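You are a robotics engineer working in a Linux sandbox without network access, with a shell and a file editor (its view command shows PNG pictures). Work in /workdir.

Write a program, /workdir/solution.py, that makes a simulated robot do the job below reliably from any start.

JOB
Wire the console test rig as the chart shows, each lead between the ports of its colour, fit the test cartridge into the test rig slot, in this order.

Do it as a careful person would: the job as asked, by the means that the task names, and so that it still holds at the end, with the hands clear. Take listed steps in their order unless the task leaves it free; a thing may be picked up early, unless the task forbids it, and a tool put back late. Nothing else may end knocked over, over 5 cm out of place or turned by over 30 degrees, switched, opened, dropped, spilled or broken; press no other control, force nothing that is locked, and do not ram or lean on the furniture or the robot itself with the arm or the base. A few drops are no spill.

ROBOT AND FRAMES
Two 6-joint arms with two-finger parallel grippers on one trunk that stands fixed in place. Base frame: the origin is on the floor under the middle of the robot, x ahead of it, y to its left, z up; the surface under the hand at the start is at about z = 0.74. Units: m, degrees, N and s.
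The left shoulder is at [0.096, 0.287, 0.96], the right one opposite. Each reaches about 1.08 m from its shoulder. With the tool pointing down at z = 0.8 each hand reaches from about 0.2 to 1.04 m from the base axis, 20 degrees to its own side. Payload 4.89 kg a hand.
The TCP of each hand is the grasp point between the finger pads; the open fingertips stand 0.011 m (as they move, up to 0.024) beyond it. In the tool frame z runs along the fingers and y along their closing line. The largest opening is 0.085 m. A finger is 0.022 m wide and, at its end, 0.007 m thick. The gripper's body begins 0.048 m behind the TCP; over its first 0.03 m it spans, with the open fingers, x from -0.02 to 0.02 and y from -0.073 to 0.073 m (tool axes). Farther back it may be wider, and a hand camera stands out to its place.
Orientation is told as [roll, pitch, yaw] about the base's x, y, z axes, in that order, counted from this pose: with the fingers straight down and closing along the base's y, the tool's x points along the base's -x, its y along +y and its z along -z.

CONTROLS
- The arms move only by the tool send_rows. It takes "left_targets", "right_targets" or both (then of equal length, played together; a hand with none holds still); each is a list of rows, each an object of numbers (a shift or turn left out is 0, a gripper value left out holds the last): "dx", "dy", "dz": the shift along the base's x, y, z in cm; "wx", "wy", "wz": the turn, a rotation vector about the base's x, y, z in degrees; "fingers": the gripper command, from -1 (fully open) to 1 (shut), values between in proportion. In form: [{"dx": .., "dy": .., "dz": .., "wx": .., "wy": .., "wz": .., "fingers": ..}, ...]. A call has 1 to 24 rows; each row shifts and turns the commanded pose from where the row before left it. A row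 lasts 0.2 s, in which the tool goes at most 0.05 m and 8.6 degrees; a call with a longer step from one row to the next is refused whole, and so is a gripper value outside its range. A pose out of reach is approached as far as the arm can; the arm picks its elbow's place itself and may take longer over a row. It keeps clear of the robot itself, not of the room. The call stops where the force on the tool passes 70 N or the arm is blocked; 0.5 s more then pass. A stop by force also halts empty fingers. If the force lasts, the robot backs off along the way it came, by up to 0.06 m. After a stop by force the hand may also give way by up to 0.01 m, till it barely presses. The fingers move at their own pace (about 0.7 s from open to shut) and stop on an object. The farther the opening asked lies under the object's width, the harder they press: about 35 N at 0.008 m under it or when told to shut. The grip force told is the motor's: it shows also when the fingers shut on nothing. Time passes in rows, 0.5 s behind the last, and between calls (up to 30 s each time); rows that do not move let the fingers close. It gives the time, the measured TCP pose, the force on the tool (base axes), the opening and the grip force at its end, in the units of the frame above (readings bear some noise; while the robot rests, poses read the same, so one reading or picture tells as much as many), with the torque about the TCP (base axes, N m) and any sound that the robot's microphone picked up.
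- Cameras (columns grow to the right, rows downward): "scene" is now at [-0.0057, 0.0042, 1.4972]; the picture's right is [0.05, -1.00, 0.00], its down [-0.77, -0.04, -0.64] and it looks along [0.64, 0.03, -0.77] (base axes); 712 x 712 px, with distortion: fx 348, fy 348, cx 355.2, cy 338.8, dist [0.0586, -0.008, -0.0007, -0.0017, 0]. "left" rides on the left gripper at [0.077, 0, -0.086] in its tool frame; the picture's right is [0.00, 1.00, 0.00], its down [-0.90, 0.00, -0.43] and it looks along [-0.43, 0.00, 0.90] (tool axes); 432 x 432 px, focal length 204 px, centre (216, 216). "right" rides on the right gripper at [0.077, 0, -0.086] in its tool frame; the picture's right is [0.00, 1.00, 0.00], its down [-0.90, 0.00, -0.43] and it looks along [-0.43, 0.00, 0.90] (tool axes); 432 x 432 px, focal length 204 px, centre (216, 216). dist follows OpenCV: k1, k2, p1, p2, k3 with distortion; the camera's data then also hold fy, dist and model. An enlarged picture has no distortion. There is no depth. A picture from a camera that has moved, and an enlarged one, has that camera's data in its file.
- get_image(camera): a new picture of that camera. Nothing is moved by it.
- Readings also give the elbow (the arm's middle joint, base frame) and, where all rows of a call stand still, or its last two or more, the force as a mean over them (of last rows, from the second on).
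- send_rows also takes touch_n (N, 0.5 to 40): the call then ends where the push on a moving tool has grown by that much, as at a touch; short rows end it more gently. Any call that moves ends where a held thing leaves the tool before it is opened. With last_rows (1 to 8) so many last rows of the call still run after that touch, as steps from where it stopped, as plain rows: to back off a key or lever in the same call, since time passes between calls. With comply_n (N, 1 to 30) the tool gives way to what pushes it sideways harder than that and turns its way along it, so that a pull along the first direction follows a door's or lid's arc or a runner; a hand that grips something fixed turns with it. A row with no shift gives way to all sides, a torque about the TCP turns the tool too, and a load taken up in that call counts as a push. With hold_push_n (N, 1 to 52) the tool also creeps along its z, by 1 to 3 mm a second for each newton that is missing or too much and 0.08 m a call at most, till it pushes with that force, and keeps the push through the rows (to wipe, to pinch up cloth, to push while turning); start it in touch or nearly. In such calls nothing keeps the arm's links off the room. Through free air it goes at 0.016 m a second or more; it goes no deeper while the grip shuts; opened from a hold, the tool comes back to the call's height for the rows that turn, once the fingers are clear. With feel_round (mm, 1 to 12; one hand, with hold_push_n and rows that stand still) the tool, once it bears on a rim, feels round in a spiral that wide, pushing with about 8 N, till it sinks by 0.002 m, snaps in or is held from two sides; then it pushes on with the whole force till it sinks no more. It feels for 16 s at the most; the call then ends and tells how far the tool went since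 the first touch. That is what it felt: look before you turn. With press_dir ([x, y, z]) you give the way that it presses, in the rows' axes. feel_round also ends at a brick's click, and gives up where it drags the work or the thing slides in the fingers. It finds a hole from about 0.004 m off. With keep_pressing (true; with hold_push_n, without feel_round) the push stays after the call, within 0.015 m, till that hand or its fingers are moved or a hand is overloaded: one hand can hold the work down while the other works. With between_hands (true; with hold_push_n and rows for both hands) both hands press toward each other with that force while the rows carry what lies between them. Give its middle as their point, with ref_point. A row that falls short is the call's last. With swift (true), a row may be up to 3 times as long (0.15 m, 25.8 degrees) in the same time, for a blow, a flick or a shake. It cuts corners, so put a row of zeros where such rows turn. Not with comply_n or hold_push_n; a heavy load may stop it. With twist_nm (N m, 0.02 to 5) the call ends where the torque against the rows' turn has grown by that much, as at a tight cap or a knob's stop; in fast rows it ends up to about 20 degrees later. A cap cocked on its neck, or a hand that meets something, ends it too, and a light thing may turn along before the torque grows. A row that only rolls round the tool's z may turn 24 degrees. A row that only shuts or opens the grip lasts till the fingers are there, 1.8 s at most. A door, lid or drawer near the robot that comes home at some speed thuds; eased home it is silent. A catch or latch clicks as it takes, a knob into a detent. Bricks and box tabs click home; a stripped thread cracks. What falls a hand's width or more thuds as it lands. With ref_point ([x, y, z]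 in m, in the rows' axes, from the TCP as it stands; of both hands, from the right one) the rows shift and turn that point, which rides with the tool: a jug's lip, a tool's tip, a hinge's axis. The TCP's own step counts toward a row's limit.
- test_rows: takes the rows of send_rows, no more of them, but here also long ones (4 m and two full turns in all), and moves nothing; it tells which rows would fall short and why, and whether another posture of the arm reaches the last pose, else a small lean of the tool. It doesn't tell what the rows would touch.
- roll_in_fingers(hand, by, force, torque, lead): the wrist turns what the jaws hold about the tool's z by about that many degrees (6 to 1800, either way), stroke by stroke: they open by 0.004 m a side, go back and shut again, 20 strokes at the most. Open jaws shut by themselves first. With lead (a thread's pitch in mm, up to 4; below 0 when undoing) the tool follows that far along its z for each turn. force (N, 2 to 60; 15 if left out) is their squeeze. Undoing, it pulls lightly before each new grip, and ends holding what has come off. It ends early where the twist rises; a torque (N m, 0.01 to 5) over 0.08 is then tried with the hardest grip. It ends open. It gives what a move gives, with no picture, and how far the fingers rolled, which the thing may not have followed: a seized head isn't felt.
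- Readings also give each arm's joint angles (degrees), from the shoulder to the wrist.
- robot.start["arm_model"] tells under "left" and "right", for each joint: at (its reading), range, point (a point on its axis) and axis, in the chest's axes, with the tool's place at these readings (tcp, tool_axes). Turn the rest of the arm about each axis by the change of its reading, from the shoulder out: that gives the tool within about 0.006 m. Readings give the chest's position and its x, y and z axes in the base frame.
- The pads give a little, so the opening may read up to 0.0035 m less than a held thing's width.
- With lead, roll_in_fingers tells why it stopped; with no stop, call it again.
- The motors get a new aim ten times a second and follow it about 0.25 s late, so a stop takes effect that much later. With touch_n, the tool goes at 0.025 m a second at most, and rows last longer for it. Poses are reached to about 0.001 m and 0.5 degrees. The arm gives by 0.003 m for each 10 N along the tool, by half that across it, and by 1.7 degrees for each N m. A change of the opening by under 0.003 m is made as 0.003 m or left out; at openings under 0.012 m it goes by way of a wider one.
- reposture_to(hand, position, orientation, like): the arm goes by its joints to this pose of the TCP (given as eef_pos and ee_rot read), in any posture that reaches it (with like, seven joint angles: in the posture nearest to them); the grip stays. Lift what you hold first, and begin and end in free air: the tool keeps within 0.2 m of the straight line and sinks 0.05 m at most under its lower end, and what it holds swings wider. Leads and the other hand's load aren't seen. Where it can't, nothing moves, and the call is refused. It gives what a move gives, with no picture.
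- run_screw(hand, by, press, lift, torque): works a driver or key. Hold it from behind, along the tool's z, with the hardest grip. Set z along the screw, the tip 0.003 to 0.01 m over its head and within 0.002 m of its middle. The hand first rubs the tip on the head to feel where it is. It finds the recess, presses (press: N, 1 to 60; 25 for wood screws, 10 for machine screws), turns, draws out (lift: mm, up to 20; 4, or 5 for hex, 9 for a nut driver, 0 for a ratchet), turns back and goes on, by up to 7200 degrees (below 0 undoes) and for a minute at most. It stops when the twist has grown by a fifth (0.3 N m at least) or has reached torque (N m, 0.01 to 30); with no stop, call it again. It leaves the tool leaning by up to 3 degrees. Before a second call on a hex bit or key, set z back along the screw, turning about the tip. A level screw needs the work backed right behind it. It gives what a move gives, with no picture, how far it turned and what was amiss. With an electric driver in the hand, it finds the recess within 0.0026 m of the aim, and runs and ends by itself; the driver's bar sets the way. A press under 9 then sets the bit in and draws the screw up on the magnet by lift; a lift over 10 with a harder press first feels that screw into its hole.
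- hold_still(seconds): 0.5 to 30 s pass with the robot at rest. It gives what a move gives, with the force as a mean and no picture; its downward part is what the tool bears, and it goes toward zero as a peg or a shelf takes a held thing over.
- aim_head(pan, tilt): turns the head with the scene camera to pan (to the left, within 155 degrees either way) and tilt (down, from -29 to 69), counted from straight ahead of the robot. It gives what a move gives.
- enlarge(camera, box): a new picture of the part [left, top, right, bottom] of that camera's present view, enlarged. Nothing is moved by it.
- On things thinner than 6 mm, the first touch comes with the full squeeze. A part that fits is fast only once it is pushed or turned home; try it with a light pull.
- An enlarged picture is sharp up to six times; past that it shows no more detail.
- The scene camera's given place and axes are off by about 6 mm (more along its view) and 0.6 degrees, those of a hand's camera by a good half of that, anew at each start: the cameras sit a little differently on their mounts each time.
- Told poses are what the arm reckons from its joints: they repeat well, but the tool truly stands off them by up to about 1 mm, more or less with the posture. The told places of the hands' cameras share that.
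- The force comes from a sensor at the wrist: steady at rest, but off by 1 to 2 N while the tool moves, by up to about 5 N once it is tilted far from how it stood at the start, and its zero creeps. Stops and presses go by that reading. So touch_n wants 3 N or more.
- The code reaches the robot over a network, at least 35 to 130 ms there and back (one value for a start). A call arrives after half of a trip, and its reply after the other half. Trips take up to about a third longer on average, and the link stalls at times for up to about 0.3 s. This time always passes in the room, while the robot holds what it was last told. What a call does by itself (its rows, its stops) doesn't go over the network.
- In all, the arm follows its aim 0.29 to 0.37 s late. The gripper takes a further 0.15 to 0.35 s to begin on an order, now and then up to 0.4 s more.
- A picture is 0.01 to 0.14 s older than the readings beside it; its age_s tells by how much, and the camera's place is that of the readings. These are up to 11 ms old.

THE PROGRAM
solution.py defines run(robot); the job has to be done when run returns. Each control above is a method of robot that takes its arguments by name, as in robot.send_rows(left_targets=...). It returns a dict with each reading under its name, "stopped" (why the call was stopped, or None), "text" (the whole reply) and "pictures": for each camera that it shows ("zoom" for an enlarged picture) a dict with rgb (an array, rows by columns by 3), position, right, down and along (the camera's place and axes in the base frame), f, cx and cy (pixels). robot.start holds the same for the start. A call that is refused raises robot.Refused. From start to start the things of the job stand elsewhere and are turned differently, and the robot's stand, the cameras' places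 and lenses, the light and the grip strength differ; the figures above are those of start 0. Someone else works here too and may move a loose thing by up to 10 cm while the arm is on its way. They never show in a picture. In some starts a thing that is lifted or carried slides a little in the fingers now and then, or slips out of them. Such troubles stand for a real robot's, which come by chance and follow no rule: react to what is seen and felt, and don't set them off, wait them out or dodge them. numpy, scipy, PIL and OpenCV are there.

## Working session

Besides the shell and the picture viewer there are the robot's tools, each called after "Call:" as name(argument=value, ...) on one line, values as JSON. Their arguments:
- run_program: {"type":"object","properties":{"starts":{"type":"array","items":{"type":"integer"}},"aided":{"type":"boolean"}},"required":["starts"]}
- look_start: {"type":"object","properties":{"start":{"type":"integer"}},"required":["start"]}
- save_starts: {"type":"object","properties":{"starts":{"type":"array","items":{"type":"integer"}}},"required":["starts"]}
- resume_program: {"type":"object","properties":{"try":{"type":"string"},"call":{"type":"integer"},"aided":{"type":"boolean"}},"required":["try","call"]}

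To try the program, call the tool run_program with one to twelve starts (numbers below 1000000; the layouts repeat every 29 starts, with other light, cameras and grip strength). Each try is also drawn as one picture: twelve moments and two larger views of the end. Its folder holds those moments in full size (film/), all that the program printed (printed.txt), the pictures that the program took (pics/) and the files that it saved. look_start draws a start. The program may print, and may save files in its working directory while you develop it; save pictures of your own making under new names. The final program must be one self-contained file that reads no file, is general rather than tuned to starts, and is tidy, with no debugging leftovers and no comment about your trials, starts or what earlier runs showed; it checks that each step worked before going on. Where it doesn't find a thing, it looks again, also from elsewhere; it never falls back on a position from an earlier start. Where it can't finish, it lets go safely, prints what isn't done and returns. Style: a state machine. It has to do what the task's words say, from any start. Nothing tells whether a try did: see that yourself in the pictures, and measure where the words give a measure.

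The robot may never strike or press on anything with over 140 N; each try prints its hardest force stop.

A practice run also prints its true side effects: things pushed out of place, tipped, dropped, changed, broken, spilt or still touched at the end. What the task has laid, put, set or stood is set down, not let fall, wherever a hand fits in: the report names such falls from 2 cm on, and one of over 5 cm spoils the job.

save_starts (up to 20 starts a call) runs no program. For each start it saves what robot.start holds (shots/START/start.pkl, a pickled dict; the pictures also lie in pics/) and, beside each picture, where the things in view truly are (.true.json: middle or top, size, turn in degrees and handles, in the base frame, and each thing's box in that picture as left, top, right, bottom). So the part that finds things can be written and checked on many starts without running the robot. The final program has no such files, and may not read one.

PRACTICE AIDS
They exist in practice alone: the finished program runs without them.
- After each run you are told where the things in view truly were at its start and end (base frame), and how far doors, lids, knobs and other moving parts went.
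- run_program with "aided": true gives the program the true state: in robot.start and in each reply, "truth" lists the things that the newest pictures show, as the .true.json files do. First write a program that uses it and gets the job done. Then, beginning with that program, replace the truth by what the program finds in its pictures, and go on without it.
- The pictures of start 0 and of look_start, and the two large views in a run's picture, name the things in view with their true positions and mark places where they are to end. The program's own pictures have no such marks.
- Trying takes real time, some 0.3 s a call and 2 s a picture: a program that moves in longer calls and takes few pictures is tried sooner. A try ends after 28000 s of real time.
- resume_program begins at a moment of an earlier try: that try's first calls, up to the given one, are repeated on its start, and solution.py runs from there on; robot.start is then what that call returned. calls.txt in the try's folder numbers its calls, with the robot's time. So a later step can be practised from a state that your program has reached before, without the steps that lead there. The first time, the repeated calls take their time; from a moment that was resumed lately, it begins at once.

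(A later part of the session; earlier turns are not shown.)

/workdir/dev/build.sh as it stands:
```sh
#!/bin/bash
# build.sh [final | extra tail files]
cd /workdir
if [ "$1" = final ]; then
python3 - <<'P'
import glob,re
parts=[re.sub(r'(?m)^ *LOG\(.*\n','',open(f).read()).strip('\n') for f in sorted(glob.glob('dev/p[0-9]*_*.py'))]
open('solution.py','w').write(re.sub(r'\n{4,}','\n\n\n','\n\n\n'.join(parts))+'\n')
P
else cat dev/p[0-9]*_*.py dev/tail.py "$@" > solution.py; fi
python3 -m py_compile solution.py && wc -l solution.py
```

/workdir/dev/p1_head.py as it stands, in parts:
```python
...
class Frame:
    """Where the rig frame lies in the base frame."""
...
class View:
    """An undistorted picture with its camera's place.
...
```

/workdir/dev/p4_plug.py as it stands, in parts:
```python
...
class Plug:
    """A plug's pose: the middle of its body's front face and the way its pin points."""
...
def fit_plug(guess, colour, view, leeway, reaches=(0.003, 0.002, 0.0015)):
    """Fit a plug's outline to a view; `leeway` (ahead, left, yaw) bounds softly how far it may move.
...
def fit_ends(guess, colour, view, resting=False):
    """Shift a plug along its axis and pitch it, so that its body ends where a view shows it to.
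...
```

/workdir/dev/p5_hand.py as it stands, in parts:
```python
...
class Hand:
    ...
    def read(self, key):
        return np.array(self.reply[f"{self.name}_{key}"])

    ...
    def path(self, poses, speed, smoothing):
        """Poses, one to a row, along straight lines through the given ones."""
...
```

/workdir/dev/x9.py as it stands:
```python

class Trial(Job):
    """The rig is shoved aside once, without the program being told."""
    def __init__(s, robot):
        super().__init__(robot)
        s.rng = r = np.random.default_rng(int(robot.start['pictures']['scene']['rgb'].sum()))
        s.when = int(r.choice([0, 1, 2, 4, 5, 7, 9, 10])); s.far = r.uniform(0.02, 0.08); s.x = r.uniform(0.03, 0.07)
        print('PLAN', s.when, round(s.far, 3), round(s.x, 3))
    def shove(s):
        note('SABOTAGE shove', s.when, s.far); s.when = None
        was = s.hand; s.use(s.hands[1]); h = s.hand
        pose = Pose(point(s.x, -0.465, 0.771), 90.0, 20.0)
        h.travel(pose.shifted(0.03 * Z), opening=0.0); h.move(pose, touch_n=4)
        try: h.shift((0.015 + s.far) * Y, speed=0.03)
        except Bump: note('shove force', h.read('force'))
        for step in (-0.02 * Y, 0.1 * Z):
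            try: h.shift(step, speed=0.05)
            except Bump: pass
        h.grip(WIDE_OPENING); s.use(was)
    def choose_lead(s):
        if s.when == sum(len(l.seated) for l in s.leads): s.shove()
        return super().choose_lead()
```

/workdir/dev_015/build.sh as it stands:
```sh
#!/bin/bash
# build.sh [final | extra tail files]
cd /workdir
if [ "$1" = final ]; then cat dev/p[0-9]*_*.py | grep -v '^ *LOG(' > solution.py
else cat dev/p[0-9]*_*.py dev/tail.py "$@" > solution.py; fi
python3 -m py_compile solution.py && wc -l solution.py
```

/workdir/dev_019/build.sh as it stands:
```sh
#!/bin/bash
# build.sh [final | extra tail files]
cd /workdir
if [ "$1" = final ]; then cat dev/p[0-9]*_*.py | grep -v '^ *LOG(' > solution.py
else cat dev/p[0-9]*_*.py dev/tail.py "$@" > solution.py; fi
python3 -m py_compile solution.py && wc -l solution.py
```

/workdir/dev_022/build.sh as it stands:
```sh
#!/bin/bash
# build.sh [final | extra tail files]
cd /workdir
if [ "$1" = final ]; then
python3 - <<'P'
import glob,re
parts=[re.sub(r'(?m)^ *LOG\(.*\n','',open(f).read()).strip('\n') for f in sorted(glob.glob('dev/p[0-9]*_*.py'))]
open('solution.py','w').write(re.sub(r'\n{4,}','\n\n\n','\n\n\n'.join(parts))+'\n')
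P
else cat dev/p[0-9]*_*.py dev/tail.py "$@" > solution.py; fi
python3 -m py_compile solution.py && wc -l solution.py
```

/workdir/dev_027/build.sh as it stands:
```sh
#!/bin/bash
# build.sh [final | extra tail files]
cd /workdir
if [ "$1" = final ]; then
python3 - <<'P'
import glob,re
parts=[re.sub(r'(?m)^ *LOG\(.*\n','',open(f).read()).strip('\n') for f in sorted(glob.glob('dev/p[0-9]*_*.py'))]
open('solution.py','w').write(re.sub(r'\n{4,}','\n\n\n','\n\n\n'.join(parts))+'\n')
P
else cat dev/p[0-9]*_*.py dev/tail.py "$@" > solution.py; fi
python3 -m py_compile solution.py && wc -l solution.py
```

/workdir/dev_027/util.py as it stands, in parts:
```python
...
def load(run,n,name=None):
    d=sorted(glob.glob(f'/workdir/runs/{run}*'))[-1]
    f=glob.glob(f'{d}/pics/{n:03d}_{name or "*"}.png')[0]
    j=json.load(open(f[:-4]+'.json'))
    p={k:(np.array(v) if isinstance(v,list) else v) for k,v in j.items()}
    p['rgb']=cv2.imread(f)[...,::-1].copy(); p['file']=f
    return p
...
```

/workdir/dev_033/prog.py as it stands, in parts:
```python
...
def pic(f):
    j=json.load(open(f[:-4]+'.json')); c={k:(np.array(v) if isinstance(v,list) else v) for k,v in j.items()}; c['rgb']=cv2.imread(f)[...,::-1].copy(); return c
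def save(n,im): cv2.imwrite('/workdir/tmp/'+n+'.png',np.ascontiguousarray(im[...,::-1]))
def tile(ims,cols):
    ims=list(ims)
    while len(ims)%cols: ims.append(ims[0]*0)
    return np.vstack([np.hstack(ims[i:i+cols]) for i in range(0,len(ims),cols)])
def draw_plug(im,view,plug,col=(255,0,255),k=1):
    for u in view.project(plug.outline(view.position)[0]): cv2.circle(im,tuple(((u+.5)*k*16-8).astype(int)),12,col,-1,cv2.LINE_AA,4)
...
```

View /workdir/runs/034_start613/film.png

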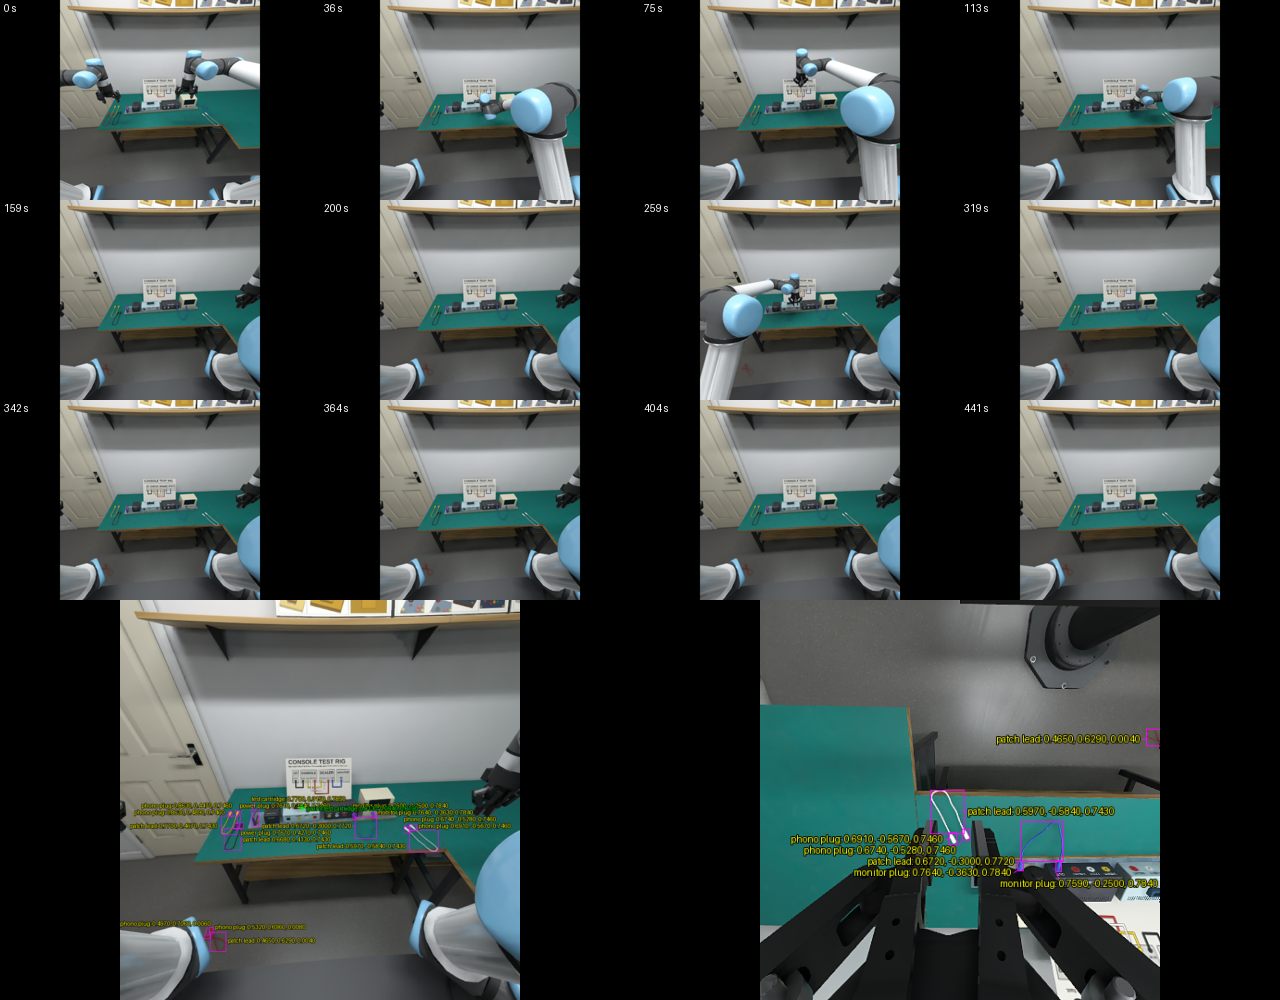

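```bash
cd /workdir && dev/build.sh dev/x9.py
```

```text
1862 solution.py
```

Call:
run_program(starts=[640,641,643,646,648,650,653,657], aided=true)

```text
start 640: the program ran to its end; ended at 566 s after 319 calls; force stops 0; side effects: none; picture: runs/035_start640/film.png
truly, at the start (base frame, m): patch lead middle [0.597, 0.512, 0.743]; power plug middle [0.688, 0.541, 0.746], turned -85.0 degrees; power plug middle [0.692, 0.499, 0.746], turned -85.0 degrees; patch lead middle [0.606, 0.604, 0.743]; phono plug middle [0.698, 0.628, 0.746], turned -88.0 degrees; phono plug middle [0.7, 0.586, 0.746], turned -88.0 degrees; patch lead middle [0.896, 0.516, 0.743]; phono plug middle [0.991, 0.516, 0.746], turned -103.0 degrees; phono plug middle [0.982, 0.475, 0.746], turned -103.0 degrees; patch lead middle [0.551, -0.465, 0.743]; phono plug middle [0.644, -0.442, 0.746], turned -88.0 degrees; phono plug middle [0.645, -0.483, 0.746], turned -88.0 degrees; patch lead middle [0.713, -0.468, 0.743]; monitor plug middle [0.807, -0.444, 0.746], turned -118.0 degrees; monitor plug middle [0.787, -0.481, 0.746], turned -118.0 degrees; test cartridge middle [0.733, 0.428, 0.785], turned 0.0 degrees
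truly, at the end (base frame, m): patch lead middle [0.601, 0.313, 0.771]; power plug middle [0.689, 0.265, 0.784], turned -91.0 degrees; power plug middle [0.69, 0.357, 0.784], turned 89.0 degrees; patch lead middle [0.61, 0.03, 0.762]; phono plug middle [0.688, 0.115, 0.784], turned -90.0 degrees; phono plug middle [0.688, -0.058, 0.784], turned -91.0 degrees; patch lead middle [0.621, 0.118, 0.772]; phono plug middle [0.688, 0.032, 0.784], turned -92.0 degrees; phono plug middle [0.689, 0.204, 0.784], turned -88.0 degrees; patch lead middle [0.607, 0.077, 0.778]; phono plug middle [0.688, -0.013, 0.783], turned -91.0 degrees; phono plug middle [0.689, 0.16, 0.783], turned 91.0 degrees; patch lead middle [0.605, -0.157, 0.764]; monitor plug middle [0.69, -0.225, 0.784], turned -91.0 degrees; monitor plug middle [0.69, -0.112, 0.784], turned 90.0 degrees; test cartridge middle [0.758, 0.19, 0.847], turned -90.0 degrees
PLAN 1 0.075 0.044
Done: the rig is wired and the cartridge is fitted.
{'survey': 1, 'find_plug': 12, 'sight_plug': 11, 'take_plug': 11, 'push_plug': 10, 'find_cartridge': 1}

start 641: the program ran to its end; ended at 512 s after 290 calls; force stops 0; side effects: none; picture: runs/035_start641/film.png
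truly, at the start (base frame, m): patch lead middle [0.438, 0.438, 0.743]; power plug middle [0.534, 0.436, 0.746], turned -104.0 degrees; power plug middle [0.524, 0.395, 0.746], turned -104.0 degrees; patch lead middle [0.497, 0.507, 0.743]; phono plug middle [0.59, 0.526, 0.746], turned -92.0 degrees; phono plug middle [0.589, 0.484, 0.746], turned -92.0 degrees; patch lead middle [0.742, 0.358, 0.746]; phono plug middle [0.793, 0.338, 0.746], turned -79.0 degrees; phono plug middle [0.8, 0.297, 0.746], turned -79.0 degrees; patch lead middle [0.485, -0.556, 0.743]; phono plug middle [0.575, -0.524, 0.746], turned -83.0 degrees; phono plug middle [0.58, -0.566, 0.746], turned -83.0 degrees; patch lead middle [0.628, -0.609, 0.743]; monitor plug middle [0.704, -0.548, 0.746], turned -64.0 degrees; monitor plug middle [0.723, -0.586, 0.746], turned -64.0 degrees; test cartridge middle [0.641, 0.339, 0.785], turned 1.0 degrees
truly, at the end (base frame, m): patch lead middle [0.512, 0.199, 0.762]; power plug middle [0.6, 0.247, 0.784], turned -89.0 degrees; power plug middle [0.602, 0.155, 0.784], turned -88.0 degrees; patch lead middle [0.529, -0.083, 0.763]; phono plug middle [0.605, 0.005, 0.784], turned -88.0 degrees; phono plug middle [0.61, -0.167, 0.784], turned -90.0 degrees; patch lead middle [0.528, 0.016, 0.772]; phono plug middle [0.603, 0.095, 0.784], turned -88.0 degrees; phono plug middle [0.607, -0.078, 0.784], turned -89.0 degrees; patch lead middle [0.527, -0.034, 0.772]; phono plug middle [0.608, -0.122, 0.784], turned -90.0 degrees; phono plug middle [0.604, 0.05, 0.784], turned 92.0 degrees; patch lead middle [0.524, -0.274, 0.78]; monitor plug middle [0.616, -0.334, 0.784], turned -89.0 degrees; monitor plug middle [0.613, -0.222, 0.784], turned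 92.0 degrees; test cartridge middle [0.672, 0.082, 0.847], turned -88.0 degrees
PLAN 4 0.05 0.069
Done: the rig is wired and the cartridge is fitted.
{'survey': 1, 'find_plug': 10, 'sight_plug': 10, 'take_plug': 10, 'push_plug': 10, 'find_cartridge': 1}

start 643: the program ran to its end; ended at 1102 s after 557 calls; force stops 0; side effects: none; picture: runs/035_start643/film.png
truly, at the start (base frame, m): patch lead middle [0.498, 0.421, 0.743]; power plug middle [0.566, 0.489, 0.746], turned -58.0 degrees; power plug middle [0.588, 0.453, 0.746], turned -58.0 degrees; patch lead middle [0.456, 0.551, 0.743]; phono plug middle [0.548, 0.572, 0.746], turned -90.0 degrees; phono plug middle [0.548, 0.53, 0.746], turned -90.0 degrees; patch lead middle [0.671, 0.418, 0.743]; phono plug middle [0.753, 0.437, 0.746], turned -71.0 degrees; phono plug middle [0.767, 0.398, 0.746], turned -71.0 degrees; patch lead middle [0.402, -0.518, 0.743]; phono plug middle [0.491, -0.484, 0.746], turned -82.0 degrees; phono plug middle [0.498, -0.529, 0.747], turned -83.0 degrees; patch lead middle [0.54, -0.535, 0.743]; monitor plug middle [0.636, -0.519, 0.746], turned -92.0 degrees; monitor plug middle [0.634, -0.561, 0.746], turned -92.0 degrees; test cartridge middle [0.587, 0.363, 0.785], turned 0.0 degrees
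truly, at the end (base frame, m): patch lead middle [0.494, 0.259, 0.766]; power plug middle [0.544, 0.19, 0.783], turned -90.0 degrees; power plug middle [0.544, 0.282, 0.784], turned -90.0 degrees; patch lead middle [0.466, -0.048, 0.76]; phono plug middle [0.543, 0.039, 0.784], turned -89.0 degrees; phono plug middle [0.543, -0.133, 0.784], turned -92.0 degrees; patch lead middle [0.466, 0.05, 0.764]; phono plug middle [0.543, 0.129, 0.784], turned -89.0 degrees; phono plug middle [0.543, -0.043, 0.784], turned -91.0 degrees; patch lead middle [0.466, -0.001, 0.768]; phono plug middle [0.543, 0.084, 0.784], turned 94.0 degrees; phono plug middle [0.543, -0.088, 0.784], turned -92.0 degrees; patch lead middle [0.505, -0.229, 0.763]; monitor plug middle [0.545, -0.3, 0.784], turned -90.0 degrees; monitor plug middle [0.545, -0.187, 0.784], turned -91.0 degrees; test cartridge middle [0.613, 0.115, 0.847], turned -90.0 degrees
PLAN 4 0.064 0.048
Done: the rig is wired and the cartridge is fitted.
{'survey': 1, 'find_plug': 18, 'sight_plug': 15, 'take_plug': 15, 'push_plug': 25, 'put_down': 4, 'unplug': 3, 'find_cartridge': 1}

start 646: the program ran to its end; ended at 607 s after 336 calls; force stops 0; side effects: none; picture: runs/035_start646/film.png
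truly, at the start (base frame, m): patch lead middle [0.561, 0.526, 0.743]; power plug middle [0.652, 0.556, 0.746], turned -85.0 degrees; power plug middle [0.656, 0.514, 0.746], turned -85.0 degrees; patch lead middle [0.459, 0.616, 0.742]; phono plug middle [0.554, 0.621, 0.746], turned -100.0 degrees; phono plug middle [0.547, 0.579, 0.746], turned -100.0 degrees; patch lead middle [0.779, 0.518, 0.743]; phono plug middle [0.859, 0.569, 0.746], turned -70.0 degrees; phono plug middle [0.873, 0.529, 0.746], turned -70.0 degrees; patch lead middle [0.686, -0.512, 0.743]; phono plug middle [0.779, -0.49, 0.746], turned -89.0 degrees; phono plug middle [0.78, -0.532, 0.746], turned -89.0 degrees; patch lead middle [0.615, -0.485, 0.745]; monitor plug middle [0.712, -0.471, 0.746], turned -94.0 degrees; monitor plug middle [0.709, -0.513, 0.746], turned -96.0 degrees; test cartridge middle [0.717, 0.424, 0.785], turned -8.0 degrees
truly, at the end (base frame, m): patch lead middle [0.567, 0.335, 0.762]; power plug middle [0.661, 0.37, 0.783], turned -98.0 degrees; power plug middle [0.649, 0.278, 0.783], turned -98.0 degrees; patch lead middle [0.574, 0.053, 0.764]; phono plug middle [0.606, -0.042, 0.784], turned -98.0 degrees; phono plug middle [0.629, 0.13, 0.784], turned -98.0 degrees; patch lead middle [0.551, 0.143, 0.762]; phono plug middle [0.64, 0.219, 0.784], turned -97.0 degrees; phono plug middle [0.618, 0.048, 0.784], turned -99.0 degrees; patch lead middle [0.589, 0.093, 0.778]; phono plug middle [0.611, 0.003, 0.783], turned -98.0 degrees; phono plug middle [0.634, 0.175, 0.784], turned -100.0 degrees; patch lead middle [0.505, -0.141, 0.763]; monitor plug middle [0.601, -0.096, 0.784], turned -97.0 degrees; monitor plug middle [0.586, -0.207, 0.784],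 turned -98.0 degrees; test cartridge middle [0.707, 0.195, 0.847], turned -98.0 degrees
PLAN 2 0.052 0.064
Done: the rig is wired and the cartridge is fitted.
{'survey': 1, 'find_plug': 12, 'sight_plug': 11, 'take_plug': 11, 'push_plug': 11, 'unplug': 1, 'find_cartridge': 1}

start 648: the program ran to its end; ended at 561 s after 327 calls; force stops 0; side effects: none; picture: runs/035_start648/film.png
truly, at the start (base frame, m): patch lead middle [0.603, 0.562, 0.743]; power plug middle [0.694, 0.596, 0.746], turned -87.0 degrees; power plug middle [0.696, 0.554, 0.746], turned -87.0 degrees; patch lead middle [0.45, 0.624, 0.743]; phono plug middle [0.545, 0.62, 0.746], turned -105.0 degrees; phono plug middle [0.534, 0.579, 0.746], turned -105.0 degrees; patch lead middle [0.759, 0.451, 0.751]; phono plug middle [0.84, 0.499, 0.746], turned -72.0 degrees; phono plug middle [0.853, 0.459, 0.746], turned -72.0 degrees; patch lead middle [0.489, -0.434, 0.743]; phono plug middle [0.583, -0.418, 0.746], turned -93.0 degrees; phono plug middle [0.581, -0.46, 0.746], turned -93.0 degrees; patch lead middle [0.579, -0.505, 0.743]; monitor plug middle [0.676, -0.492, 0.746], turned -95.0 degrees; monitor plug middle [0.672, -0.534, 0.746], turned -95.0 degrees; test cartridge middle [0.659, 0.431, 0.785], turned -4.0 degrees
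truly, at the end (base frame, m): patch lead middle [0.521, 0.353, 0.773]; power plug middle [0.606, 0.293, 0.783], turned -94.0 degrees; power plug middle [0.613, 0.385, 0.784], turned 87.0 degrees; patch lead middle [0.51, 0.063, 0.763]; phono plug middle [0.595, 0.143, 0.784], turned -93.0 degrees; phono plug middle [0.582, -0.029, 0.784], turned -95.0 degrees; patch lead middle [0.516, 0.152, 0.766]; phono plug middle [0.601, 0.233, 0.784], turned -94.0 degrees; phono plug middle [0.588, 0.061, 0.784], turned -96.0 degrees; patch lead middle [0.511, 0.108, 0.763]; phono plug middle [0.597, 0.188, 0.783], turned -93.0 degrees; phono plug middle [0.585, 0.016, 0.784], turned -96.0 degrees; patch lead middle [0.503, -0.134, 0.774]; monitor plug middle [0.572, -0.196, 0.784], turned -94.0 degrees; monitor plug middle [0.58, -0.083, 0.784], turned -95.0 degrees; test cartridge middle [0.669, 0.213, 0.847], turned -94.0 degrees
PLAN 7 0.059 0.044
Done: the rig is wired and the cartridge is fitted.
{'survey': 1, 'find_plug': 11, 'sight_plug': 11, 'take_plug': 11, 'push_plug': 12, 'back_off': 1, 'find_cartridge': 1}

start 650: the program ran to its end; ended at 591 s after 334 calls; force stops 0; side effects: none; picture: runs/035_start650/film.png
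truly, at the start (base frame, m): patch lead middle [0.396, 0.481, 0.741]; power plug middle [0.47, 0.542, 0.746], turned -63.0 degrees; power plug middle [0.489, 0.505, 0.746], turned -63.0 degrees; patch lead middle [0.49, 0.599, 0.743]; phono plug middle [0.581, 0.626, 0.746], turned -86.0 degrees; phono plug middle [0.584, 0.584, 0.746], turned -86.0 degrees; patch lead middle [0.803, 0.447, 0.743]; phono plug middle [0.884, 0.497, 0.746], turned -71.0 degrees; phono plug middle [0.898, 0.458, 0.746], turned -71.0 degrees; patch lead middle [0.442, -0.425, 0.743]; phono plug middle [0.536, -0.413, 0.746], turned -95.0 degrees; phono plug middle [0.532, -0.455, 0.746], turned -95.0 degrees; patch lead middle [0.595, -0.471, 0.743]; monitor plug middle [0.691, -0.442, 0.746], turned -96.0 degrees; monitor plug middle [0.687, -0.483, 0.746], turned -96.0 degrees; test cartridge middle [0.651, 0.437, 0.785], turned 1.0 degrees
truly, at the end (base frame, m): patch lead middle [0.522, 0.336, 0.762]; power plug middle [0.61, 0.384, 0.783], turned -89.0 degrees; power plug middle [0.611, 0.292, 0.784], turned -89.0 degrees; patch lead middle [0.535, 0.055, 0.763]; phono plug middle [0.613, 0.142, 0.784], turned -88.0 degrees; phono plug middle [0.615, -0.03, 0.784], turned -91.0 degrees; patch lead middle [0.532, 0.139, 0.772]; phono plug middle [0.611, 0.232, 0.784], turned -88.0 degrees; phono plug middle [0.614, 0.059, 0.784], turned -89.0 degrees; patch lead middle [0.538, 0.108, 0.777]; phono plug middle [0.614, 0.014, 0.783], turned -90.0 degrees; phono plug middle [0.612, 0.187, 0.783], turned -92.0 degrees; patch lead middle [0.541, -0.145, 0.766]; monitor plug middle [0.618, -0.085, 0.784], turned 91.0 degrees; monitor plug middle [0.62, -0.198, 0.784], turned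 -90.0 degrees; test cartridge middle [0.681, 0.218, 0.847], turned -89.0 degrees
PLAN 0 0.078 0.045
Done: the rig is wired and the cartridge is fitted.
{'survey': 1, 'find_plug': 11, 'sight_plug': 11, 'take_plug': 11, 'push_plug': 11, 'find_cartridge': 1}

start 653: the program ran to its end; ended at 553 s after 317 calls; force stops 0; side effects: none; picture: runs/035_start653/film.png
truly, at the start (base frame, m): patch lead middle [0.611, 0.549, 0.743]; power plug middle [0.707, 0.541, 0.746], turned -108.0 degrees; power plug middle [0.694, 0.501, 0.746], turned -108.0 degrees; patch lead middle [0.614, 0.61, 0.743]; phono plug middle [0.708, 0.625, 0.746], turned -93.0 degrees; phono plug middle [0.706, 0.583, 0.746], turned -93.0 degrees; patch lead middle [0.841, 0.49, 0.743]; phono plug middle [0.929, 0.485, 0.746], turned -93.0 degrees; phono plug middle [0.927, 0.444, 0.746], turned -93.0 degrees; patch lead middle [0.715, -0.48, 0.743]; phono plug middle [0.807, -0.456, 0.746], turned -88.0 degrees; phono plug middle [0.808, -0.498, 0.746], turned -88.0 degrees; patch lead middle [0.509, -0.54, 0.742]; monitor plug middle [0.602, -0.507, 0.746], turned -83.0 degrees; monitor plug middle [0.607, -0.549, 0.746], turned -83.0 degrees; test cartridge middle [0.76, 0.431, 0.785], turned 1.0 degrees
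truly, at the end (base frame, m): patch lead middle [0.631, 0.31, 0.762]; power plug middle [0.719, 0.357, 0.783], turned -89.0 degrees; power plug middle [0.721, 0.265, 0.784], turned -89.0 degrees; patch lead middle [0.681, 0.035, 0.759]; phono plug middle [0.726, -0.058, 0.784], turned -89.0 degrees; phono plug middle [0.723, 0.116, 0.783], turned -90.0 degrees; patch lead middle [0.646, 0.123, 0.762]; phono plug middle [0.721, 0.205, 0.784], turned -88.0 degrees; phono plug middle [0.724, 0.033, 0.784], turned -90.0 degrees; patch lead middle [0.672, 0.073, 0.768]; phono plug middle [0.725, -0.013, 0.784], turned -88.0 degrees; phono plug middle [0.722, 0.16, 0.784], turned -89.0 degrees; patch lead middle [0.689, -0.156, 0.762]; monitor plug middle [0.731, -0.225, 0.784], turned -89.0 degrees; monitor plug middle [0.729, -0.111, 0.784], turned -90.0 degrees; test cartridge middle [0.79, 0.191, 0.847], turned -89.0 degrees
PLAN 2 0.04 0.058
Done: the rig is wired and the cartridge is fitted.
{'survey': 1, 'find_plug': 11, 'sight_plug': 11, 'take_plug': 11, 'push_plug': 10, 'find_cartridge': 1}

start 657: the program ran to its end; ended at 507 s after 288 calls; force stops 0; side effects: none; picture: runs/035_start657/film.png
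truly, at the start (base frame, m): patch lead middle [0.609, 0.481, 0.743]; power plug middle [0.701, 0.507, 0.746], turned -87.0 degrees; power plug middle [0.703, 0.465, 0.746], turned -87.0 degrees; patch lead middle [0.507, 0.566, 0.742]; phono plug middle [0.602, 0.572, 0.746], turned -99.0 degrees; phono plug middle [0.596, 0.531, 0.746], turned -98.0 degrees; patch lead middle [0.879, 0.478, 0.743]; phono plug middle [0.97, 0.505, 0.746], turned -86.0 degrees; phono plug middle [0.973, 0.463, 0.746], turned -86.0 degrees; patch lead middle [0.617, -0.54, 0.743]; phono plug middle [0.696, -0.486, 0.746], turned -69.0 degrees; phono plug middle [0.712, -0.525, 0.746], turned -69.0 degrees; patch lead middle [0.716, -0.582, 0.743]; monitor plug middle [0.812, -0.564, 0.746], turned -92.0 degrees; monitor plug middle [0.811, -0.606, 0.746], turned -92.0 degrees; test cartridge middle [0.752, 0.379, 0.785], turned -4.0 degrees
truly, at the end (base frame, m): patch lead middle [0.61, 0.249, 0.762]; power plug middle [0.702, 0.288, 0.784], turned -94.0 degrees; power plug middle [0.695, 0.196, 0.783], turned -95.0 degrees; patch lead middle [0.599, -0.033, 0.762]; phono plug middle [0.683, 0.047, 0.784], turned -94.0 degrees; phono plug middle [0.67, -0.125, 0.784], turned -95.0 degrees; patch lead middle [0.604, 0.056, 0.766]; phono plug middle [0.69, 0.136, 0.784], turned -94.0 degrees; phono plug middle [0.677, -0.036, 0.784], turned -95.0 degrees; patch lead middle [0.638, 0.012, 0.775]; phono plug middle [0.673, -0.081, 0.783], turned -94.0 degrees; phono plug middle [0.687, 0.092, 0.784], turned -96.0 degrees; patch lead middle [0.625, -0.218, 0.763]; monitor plug middle [0.659, -0.292, 0.784], turned -95.0 degrees; monitor plug middle [0.668, -0.18, 0.784], turned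 -95.0 degrees; test cartridge middle [0.758, 0.116, 0.847], turned -94.0 degrees
PLAN 1 0.041 0.039
Done: the rig is wired and the cartridge is fitted.
{'survey': 1, 'find_plug': 10, 'sight_plug': 10, 'take_plug': 10, 'push_plug': 10, 'find_cartridge': 1}
```

```bash
cd /workdir && grep -h -E " slot |SABOTAGE|shove force" runs/035_*/log.txt | cut -c1-120; echo; grep -B7 -A5 back_off runs/035_start648/log.txt | cut -c1-180; echo;  awk '/SABOTAGE/{f=1} f' runs/035_start643/log.txt | cut -c1-170 | grep -E "found|unplug \[|gaps|gripped|pushed|put_down|heard pop| port |inhand" | head -90
```

```text
 59 102.3 SABOTAGE shove 1 0.07513351461223838
 63 115.1 shove force [ -2.  -33.4  10.9]
 90 161.4 slot 0.015 None
 92 163.5 slot 0.11 (array([0.0011, 0.0248, 0.    ]), np.float64(-0.0))
 94 164.8 slot 0.015 (array([0.0001, 0.0001, 0.    ]), np.float64(-0.0))
296 522.4 slot 0.015 (array([0.0015, 0.0006, 0.    ]), np.float64(0.0))
119 202.1 SABOTAGE shove 4 0.05045987700169531
123 214.8 shove force [ -2.2 -23.5  20.5]
267 468.4 slot 0.015 (array([0.0011, 0.    , 0.    ]), np.float64(-0.0))
119 204.0 SABOTAGE shove 4 0.06375369676026069
123 217.3 shove force [-10.5 -46.2  27.8]
153 275.6 slot 0.015 (array([0.0014, 0.0145, 0.    ]), np.float64(0.0))
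535 1058.8 slot 0.015 (array([0.0008, 0.0004, 0.    ]), np.float64(-0.0))
 76 128.9 SABOTAGE shove 2 0.05199422325262383
 79 138.4 shove force [ -5.4 -37.5   3. ]
108 193.3 slot 0.015 None
110 194.6 slot 0.11 (array([-0.0016,  0.0347,  0.    ]), np.float64(0.7252264838558441))
112 196.0 slot 0.015 (array([-0.    ,  0.0004,  0.    ]), np.float64(-0.19964037252325395))
313 562.8 slot 0.015 (array([0.0013, 0.001 , 0.    ]), np.float64(-0.0))
195 341.9 SABOTAGE shove 7 0.058810550968681846
199 354.9 shove force [ -1.7 -30.6  -0.7]
229 402.7 slot 0.015 None
231 403.9 slot 0.11 (array([0.0096, 0.0446, 0.    ]), np.float64(-0.0))
233 405.4 slot 0.015 (array([0.0003, 0.0003, 0.    ]), np.float64(-0.0))
305 519.1 slot 0.015 (array([0.0008, 0.    , 0.    ]), np.float64(-0.0))
 34  49.2 SABOTAGE shove 0 0.07778891461445975
 37  61.5 shove force [  1.1 -22.2  14. ]
 66 119.4 slot 0.015 None
 68 120.8 slot 0.11 (array([-0.0007,  0.043 ,  0.    ]), np.float64(-0.0))
 70 122.4 slot 0.015 (array([0.0001, 0.0004, 0.    ]), np.float64(-0.0))
312 548.4 slot 0.015 (array([0.0009, 0.0005, 0.    ]), np.float64(-0.0))
 76 125.4 SABOTAGE shove 2 0.04002932034083437
 79 134.2 shove force [ -1.3 -12.3  10.8]
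108 188.8 slot 0.015 None
110 189.9 slot 0.11 (array([0.0006, 0.0225, 0.    ]), np.float64(-0.0))
112 191.1 slot 0.015 (array([0.0009, 0.    , 0.    ]), np.float64(-0.0))
294 508.6 slot 0.015 (array([0.0014, 0.0002, 0.    ]), np.float64(0.0))
 56  93.4 SABOTAGE shove 1 0.041482055898778944
 59 102.5 shove force [-3.1 -7.3 15.6]
265 461.8 slot 0.015 (array([0.0015, 0.0009, 0.    ]), np.float64(0.0))

216 382.6 port None
218 384.6 port None
220 386.8 port [-7.3  0.9  0. ]
220 386.8 == push_plug yellow left
221 389.4 MOVE left True [-0.4 -0.2  3.1] 0.3 Pose(position=array([-0.0392,  0.1466,  0.8027]), yaw=0.0, pitch=np.float64(7.0808774868305395))
222 390.3 settle [-0.4 -0.2  2.8] [ 0.  -0.2  0.1]
223 391.4 MOVE left True [-7.4 -0.2  0.4] 0.8 Pose(position=array([-0.0302,  0.1466,  0.8027]), yaw=0.0, pitch=np.float64(7.0808774868305395))
223 391.4 == back_off yellow left
224 393.9 MOVE left True [ 7.7 -0.1 -2.5] 0.7 Pose(position=array([-0.0889,  0.1578,  0.7851]), yaw=np.float64(60.0), pitch=np.float64(6.0808774868305395))
229 402.7 slot 0.015 None
231 403.9 slot 0.11 (array([0.0096, 0.0446, 0.    ]), np.float64(-0.0))
233 405.4 slot 0.015 (array([0.0003, 0.0003, 0.    ]), np.float64(-0.0))
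233 405.4 == choose_lead yellow left

130 229.6 found ['(-0.044,-0.431,0.7460 y50 p0.0 s1.04) room 0/24', '(0.031,-0.516,0.7460 y23 p0.0 s1.02) room 0/24'] None
136 238.7 gripped err[-0.5 -2.   0.7] dyaw 0.6 dpitch -2.9 (true 0) footing [ 0. 24.] off [ 0.4 -1.1 -0.5] w 0.0125 hold [-16.6   0.   19.8] 7.8
141 255.2 inhand moved [ 0.9 -0.   1.1] p 3.9 (6.1) 1 1 err[1.3 1.2 1.2] dyaw 0.8 dpitch -1.9 (true 8) w 0.0125 port -0.0717 1
143 258.5 port None
145 260.5 port None
147 262.8 port None
155 277.7 found ['(-0.086,-0.022,0.7460 y-36 p0.0 s1.03) room 0/24', '(-0.144,0.148,0.7460 y129 p0.0 s0.75) room 0/24'] None
161 289.1 gripped err[-0.4 -0.2  0.7] dyaw 1.2 dpitch -3.0 (true 0) footing [ 0. 24.] off [ 0.3 -0.2 -0.5] w 0.0119 hold [-16.3   0.   19.8] 7.9
166 304.3 inhand moved [1.9 0.  0.6] p 1.7 (3.8) 1 1 err[ 1.3 -0.2  0.8] dyaw -3.8 dpitch -1.2 (true 5) w 0.0125 port -0.0717 1
168 307.4 port [-1.2 -0.6  0. ]
172 315.5 pushed  snap [0.7 1.  0.1] [-1.6  3.   1.6]
177 323.2 found ['(-0.109,0.132,0.7460 y95 p0.0 s1.02) room 0/24'] None
183 333.9 gripped err[ 1.6 -2.5  1.5] dyaw -6.7 dpitch 30.0 (true -30) footing [ 0. 24.] off [ 0.5  0.7 -0.5] w 0.0119 hold [-15.4   0.   19.8] 5.0
186 336.8 inhand moved [-0.2 -0.6 -0. ] p 0.0 (4.8) 1 0 err[ 1.3 -2.6  1.2] dyaw -5.5 dpitch 28.8 (true -24) w 0.0119 port 0.1016 -1.0
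188 340.1 port [-0.3 -0.   0. ]
192 347.3 pushed  [-8.2  0.  -1.1] [-3.2 -0.4  0.2]
196 353.0 inhand moved [0.5 0.  0. ] p 0.0 (5.0) 1 0 err[ 1.7 -2.8  1.5] dyaw -4.7 dpitch 29.0 (true -24) w 0.0119 port 0.1016 -1.0
198 356.3 port [-0.1 -0.1  0. ]
202 378.7 pushed  [-5.8  1.   4.7] [-11.3   3.1   1.2]
206 384.2 inhand moved [-0.1 -0.1 -0. ] p 0.0 (5.8) 1 0 err[ 1.4 -2.1  1.5] dyaw -4.5 dpitch 28.8 (true -23) w 0.0119 port 0.1016 -1.0
208 387.4 port [0.1 0.2 0. ]
212 405.3 pushed  [-6.2  0.7  4.6] [-4.3 -1.   2.8]
214 408.0 == put_down white right
220 420.3 found ['(-0.080,0.130,0.7460 y49 p0.0 s1.00) room 0/24'] None
226 430.1 gripped err[ 5.8 -9.9  1.5] dyaw -47.5 dpitch 30.0 (true -30) footing [ 0. 24.] off [ 0.3 -0.1 -0.5] w 0.0119 hold [-15.9   0.   19.8] 4.9
229 433.4 inhand moved [ 0.2 -0.2  0. ] p 0.0 (5.0) 1 0 err[ 4.6 -9.   1.2] dyaw -38.4 dpitch 31.0 (true -26) w 0.0119 port 0.1016 -1.0
231 436.6 port [0.2 0.1 0. ]
235 443.9 pushed  [-6.8  0.5 -0.8] [-2.7 -0.3  0.4]
239 449.6 inhand moved [-0.7 -0.2 -0.1] p 0.0 (5.3) 1 0 err[ 3.6 -9.5  1.4] dyaw -38.0 dpitch 30.3 (true -25) w 0.0125 port 0.1016 -1.0
241 452.7 port [-0.  0.  0.]
245 475.1 pushed  [-6.1  1.5  4.7] [-9.6  0.3 -4.7]
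249 480.6 inhand moved [-1.5 -0.   1.4] p 5.5 (11.3) 1 1 err[ 2.6 -8.9  3.3] dyaw -38.3 dpitch 36.3 (true -25) w 0.0119 port 0.1016 -1.0
251 483.7 port [0.2 0.1 0. ]
255 505.9 pushed  [-7.7 -0.5  6. ] [-10.9  -5.1   0.1]
257 508.7 == put_down white right
263 521.2 found ['(-0.074,0.130,0.7460 y82 p0.0 s1.01) room 0/24'] None
269 531.4 gripped err[ 1.7 -2.2  1.7] dyaw -8.5 dpitch 31.0 (true -31) footing [ 0. 24.] off [-0.  -0.  -0.4] w 0.0119 hold [-16.    0.   19.9] 4.9
272 534.4 inhand moved [ 0.2 -0.7  0. ] p 0.0 (4.9) 1 0 err[ 1.4 -2.5  1.4] dyaw -4.4 dpitch 29.9 (true -25) w 0.0119 port 0.1016 -1.0
274 537.6 port [-0.2 -0.3  0. ]
278 544.9 pushed  [-7.1 -0.4 -1. ] [-2.9  0.6 -0.3]
282 550.6 inhand moved [-1.9 -0.   2.1] p 8.1 (13.1) 1 1 err[-0.2 -2.1  3.2] dyaw -5.4 dpitch 38.1 (true -25) w 0.0119 port 0.1016 -1.0
284 553.9 port [ 0.2 -0.2  0. ]
288 576.2 pushed  [-6.8  0.2  7.6] [-6.   2.5  0.1]
292 582.0 inhand moved [0.2 0.3 0.1] p 0.0 (13.5) 1 0 err[-0.2 -2.5  4. ] dyaw -4.9 dpitch 38.5 (true -25) w 0.0119 port 0.1016 -1.0
294 585.2 port [0.2 0.5 0. ]
298 607.3 pushed  [-8.4 -0.3  4.7] [-10.5   4.3   1. ]
300 610.1 == put_down white right
306 622.3 found ['(-0.077,0.128,0.7460 y40 p0.0 s1.00) room 0/24'] None
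309 628.9 unplug [0.0029 0.0008 0.0004] 0.0119
310 631.2 heard pop
315 646.3 inhand moved [-2.7 -0.  -0.9] p -2.5 (2.8) 1 1 err[1.9 0.4 1. ] dyaw -3.6 dpitch -2.2 (true 5) w 0.0119 port 0.1016 1
317 649.5 port [-0.2 -0.3  0. ]
321 657.7 pushed  snap [ 0.7  0.8 -0.5] [-1.9  0.3  0. ]
326 665.1 found ['(-0.075,0.318,0.7460 y77 p0.0 s1.04) room 0/24'] None
332 675.3 gripped err[ 2.5 -4.6  1.5] dyaw -18.1 dpitch 30.0 (true -30) footing [ 0. 24.] off [-0.2 -0.3 -0.5] w 0.0119 hold [-16.3   0.   19.8] 5.0
335 681.4 inhand moved [ 2.8  0.  -1.6] p -6.8 (-1.5) 1 1 err[ 5.  -2.5  0.1] dyaw -18.3 dpitch 24.5 (true -26) w 0.0119 port -0.0717 1.0
337 684.6 port [0.1 0.2 0. ]
341 692.0 pushed  [-4.5 -0.  -0.9] [-2.1  0.3 -0.1]
345 697.8 inhand moved [-1.6  0.   1.8] p 6.4 (4.5) 1 1 err[ 3.4 -2.5  1.7] dyaw -16.3 dpitch 28.5 (true -24) w 0.0119 port -0.0717 1.0
347 700.9 port [ 0.1 -0.5  0. ]
351 723.5 pushed  [-4.6  1.5  4.2] [-10.  -12.2   2.5]
355 729.0 inhand moved [-0.1  0.   0.4] p 1.5 (6.3) 1 1 err[ 3.3 -2.3  2.3] dyaw -15.7 dpitch 30.3 (true -24) w 0.0119 port -0.0717 1.0
357 732.1 port [0.3 0.2 0. ]
361 754.7 pushed  [-4.7  1.9  4.3] [-9.5 10.9 -0.1]
363 757.5 == put_down white right
369 769.8 found [] None
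371 772.2 found [] red
380 781.8 found [] None
382 784.2 found [] red
385 790.3 unplug [0.0023 0.0005 0.0002] 0.0125
386 792.6 heard pop
391 806.3 inhand moved [-2.   0.  -0.8] p -2.1 (3.5) 1 1 err[2.2 0.3 0.1] dyaw -4.6 dpitch -1.5 (true 5) w 0.0125 port -0.0717 1
393 809.5 port [0.1 0.1 0. ]
397 817.6 pushed  snap [ 0.9  0.9 -0.4] [-1.   3.  -0.4]
402 824.9 found ['(-0.102,0.161,0.7460 y51 p0.0 s1.04) room 0/24'] None
408 834.2 gripped err[6.5 8.9 0.3] dyaw 51.6 dpitch 1.3 (true -16) footing [ 0. 24.] off [ 0.3 -0.2 -0.6] w 0.0119 hold [-16.    0.   19.9] 19.7
411 837.6 inhand moved [-0.6 -0.  -0.5] p -2.1 (-11.7) 1 1 err[3.2 7.2 0.5] dyaw 40.4 dpitch -0.7 (true -11) w 0.0119 port 0.1016 -1.0
413 840.7 port [-0.4  0.2  0. ]
417 848.7 pushed  snap [-0.6  0.9 -0. ] [-2.4  0.4  2.8]
423 861.1 found ['(0.222,0.417,0.7460 y9 p0.0 s1.06) room 0/24', '(0.209,0.457,0.7460 y16 p0.0 s1.06) room 0/24'] None
429 869.1 gripped err[ 0.7 -0.4  0.4] dyaw -0.3 dpitch 1.1 (true 0) footing [ 0. 24.] off [-0.1 -0.4  0.2] w 0.0125 hold [-16.2   0.   20.6] 4.7
434 884.5 inhand moved [ 0.9 -0.   0. ] p -0.2 (5.0) 1 1 err[ 2.   0.9 -0.5] dyaw 0.1 dpitch -0.0 (true 5) w 0.0125 port -0.0267 1
436 887.6 port [-1.  -0.8  0. ]
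440 895.7 pushed  snap [ 1.1  0.8 -0.2] [-1.7  1.9  1.4]
445 903.1 found ['(-0.084,0.216,0.7460 y92 p0.0 s1.07) room 0/24'] None
451 913.5 gripped err[ 0.6 -0.2  0.3] dyaw 0.0 dpitch 0.9 (true 0) footing [ 0. 24.] off [-0.3 -0.2  0.6] w 0.0125 hold [-16.    0.   21.1] 5.3
454 916.8 inhand moved [ 0.   0.  -0.2] p -0.8 (4.0) 1 1 err[ 0.1 -0.3 -0.2] dyaw 0.9 dpitch 0.0 (true 4) w 0.0125 port 0.1466 -1.0
456 920.0 port [ 0.3 -0.   0. ]
460 928.0 pushed  snap [ 0.   0.6 -0.1] [-2.2  0.5  0.5]
465 935.5 found ['(0.021,0.513,0.7460 y32 p0.0 s1.05) room 0/24', '(0.043,0.477,0.7460 y32 p0.0 s1.05) room 0/24'] None
```

```bash
cd /workdir && python3 - <<'E'
import glob,re
rows=[]
for f in sorted(glob.glob('runs/0*/log.txt')):
    if int(f[5:8])<19: continue
    for l in open(f):
        m=re.search(r'close \(.* p(\S+) s.*\) (\d) (\d) err.*true (\S+)\)',l)
        if m: rows.append((f[5:-8],int(l.split()[0]),float(m[1]),int(m[2]),int(m[3]),float(m[4])))
print(len(rows))
import numpy as np
t=np.array([r[5] for r in rows]); e=np.array([r[2]-r[5] for r in rows]); fl=np.array([r[4]==0 for r in rows])
for lo,hi in ((-90,-25),(-25,-18),(-18,-12),(-12,-5),(-5,3),(3,90)):
    k=(t>lo)&(t<=hi); print(lo,hi,k.sum(),'flat fallback',fl[k].sum(),'bad(>7)',(abs(e[k])>7).sum())
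for r in rows:
    if abs(r[2]-r[5])>7: print(r)
E
```

```text
814
-90 -25 8 flat fallback 5 bad(>7) 7
-25 -18 3 flat fallback 0 bad(>7) 0
-18 -12 7 flat fallback 3 bad(>7) 4
-12 -5 5 flat fallback 1 bad(>7) 0
-5 3 719 flat fallback 9 bad(>7) 7
3 90 72 flat fallback 1 bad(>7) 2
('020_start97', 209, 7.3, 1, 1, 0.0)
('033_start591', 304, 16.4, 1, 1, 0.0)
('033_start591', 337, 0.0, 1, 0, -16.0)
('033_start591', 404, 0.0, 1, 0, -12.0)
('033_start591', 417, 0.0, 1, 0, -14.0)
('033_start591', 427, -20.2, 1, 1, -4.0)
('033_start591', 473, 20.0, 1, 1, -3.0)
('033_start591', 486, 20.0, 1, 1, -1.0)
('033_start599', 52, -7.9, 1, 1, 0.0)
('034_start583', 288, 0.0, 0, 1, 11.0)
('034_start583', 292, 0.0, 0, 1, 11.0)
('034_start591', 247, 0.0, 0, 1, -35.0)
('034_start591', 251, -15.6, 1, 1, -35.0)
('034_start591', 337, 0.0, 1, 0, -31.0)
('034_start611', 256, -13.3, 1, 1, 0.0)
('034_start620', 200, 10.1, 1, 1, -14.0)
('035_start643', 179, 0.0, 1, 0, -30.0)
('035_start643', 222, 0.0, 1, 0, -30.0)
('035_start643', 265, 0.0, 1, 0, -31.0)
('035_start643', 328, 0.0, 1, 0, -30.0)
```

```bash
cd /workdir && cat > dev/cset.py <<'E'
exec(open('/workdir/dev/prog.py').read())
S=[]
for d in sorted(glob.glob('/workdir/runs/0*')):
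    if int(d[14:17])<19 or not os.path.exists(d+'/out.pkl'): continue
    REC,_=pickle.load(open(d+'/out.pkl','rb'))
    js=sorted(glob.glob(d+'/pics/*_zoom.json'),key=lambda f:int(os.path.basename(f).split('_')[0]))
    J=[(f,json.load(open(f))) for f in js]; at=0
    for r in REC:
        if r['kind'] not in('close','inhand'): continue
        k=next((i for i in range(at,len(J)) if np.allclose(J[i][1]['position'],r['view']['position'],atol=1e-4)),None)
        if k is None or not r['truth']: continue
        at=k+1
        t=min(r['truth'],key=lambda t:np.linalg.norm(t[0]-r['guess'][0]))
        S.append(dict(kind=r['kind'],file=J[k][0][:-5]+'.png',colour=r['colour'],frame=r['view']['frame'],mount=r['view']['mount'],guess=r['guess'],pitch=t[2],truth=t))
pickle.dump(S,open('/workdir/tmp/cset.pkl','wb')); print(len(S))
E
python3 dev/cset.py; cat > dev/ctest.py <<'E'
exec(open('/workdir/dev/prog.py').read())
S=[s for s in pickle.load(open('/workdir/tmp/cset.pkl','rb')) if s['kind']=='close' and s['pitch']<-17]
ims=[]
for s in S:
    v=View(pic(s['file']),Frame(*s['frame']),s['mount']); c=s['colour']
    flat,_,_=fit_plug(Plug(*s['guess']),c,v,(0.003,0.002,4.0)); e=fit_ends(flat,c,v,resting=True)
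    print(s['file'][14:],c,s['pitch'],'fit %.1f'%e.pitch,np.round(fit_plug(e,c,v,(0.0005,0.001,3.0),(0.0015,))[1:],2),np.round(fit_plug(flat,c,v,(0.0005,0.001,3.0),(0.0015,))[1:],2),(e.front-flat.front)*1000)
    im=v.rgb.copy(); draw_plug(im,v,e); ims.append(cv2.resize(im[40:392,66:366],None,fx=1.05,fy=1.05))
save('a',tile(ims,4))
E
python3 dev/ctest.py
```

```text
1639
020_start58/pics/256_zoom.png yellow -20 fit -18.6 [1.  0.9] [1.   0.79] [ 0.2233 -0.5842 -0.315 ]
023_start1/pics/375_zoom.png white -19 fit -17.5 [1.  0.9] [1.   0.75] [-0.3697 -0.7169 -0.2789]
033_start585/pics/318_zoom.png red -18 fit -16.5 [1. 1.] [1.   0.85] [-0.7352 -0.7707 -0.2476]
033_start591/pics/429_zoom.png yellow -31 fit -26.9 [1.   0.98] [1.   0.58] [-0.2536  0.5603 -0.6477]
034_start591/pics/286_zoom.png yellow -35 fit -23.3 [1.   0.79] [1.   0.44] [ 0.5936 -0.6702 -0.4904]
034_start591/pics/290_zoom.png yellow -35 fit -15.6 [1.  0.6] [1.   0.52] [ 0.5814 -0.6785 -0.2205]
034_start591/pics/382_zoom.png yellow -31 fit 20.0 [0.1  0.44] [1.  0.6] [  6.6961 -11.6337   9.3197]
035_start643/pics/213_zoom.png white -30 fit 20.0 [0.   0.44] [1.   0.65] [  1.0307 -10.751    9.3197]
035_start643/pics/260_zoom.png white -30 fit 20.0 [0.1  0.56] [1.   0.65] [-5.9555 -6.7716  9.3197]
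035_start643/pics/307_zoom.png white -31 fit 19.1 [0.1  0.38] [1.   0.67] [ -2.9882 -12.5829   8.798 ]
035_start643/pics/374_zoom.png white -30 fit 18.7 [0.1  0.44] [1.   0.67] [ -4.5118 -11.795    8.5608]
```

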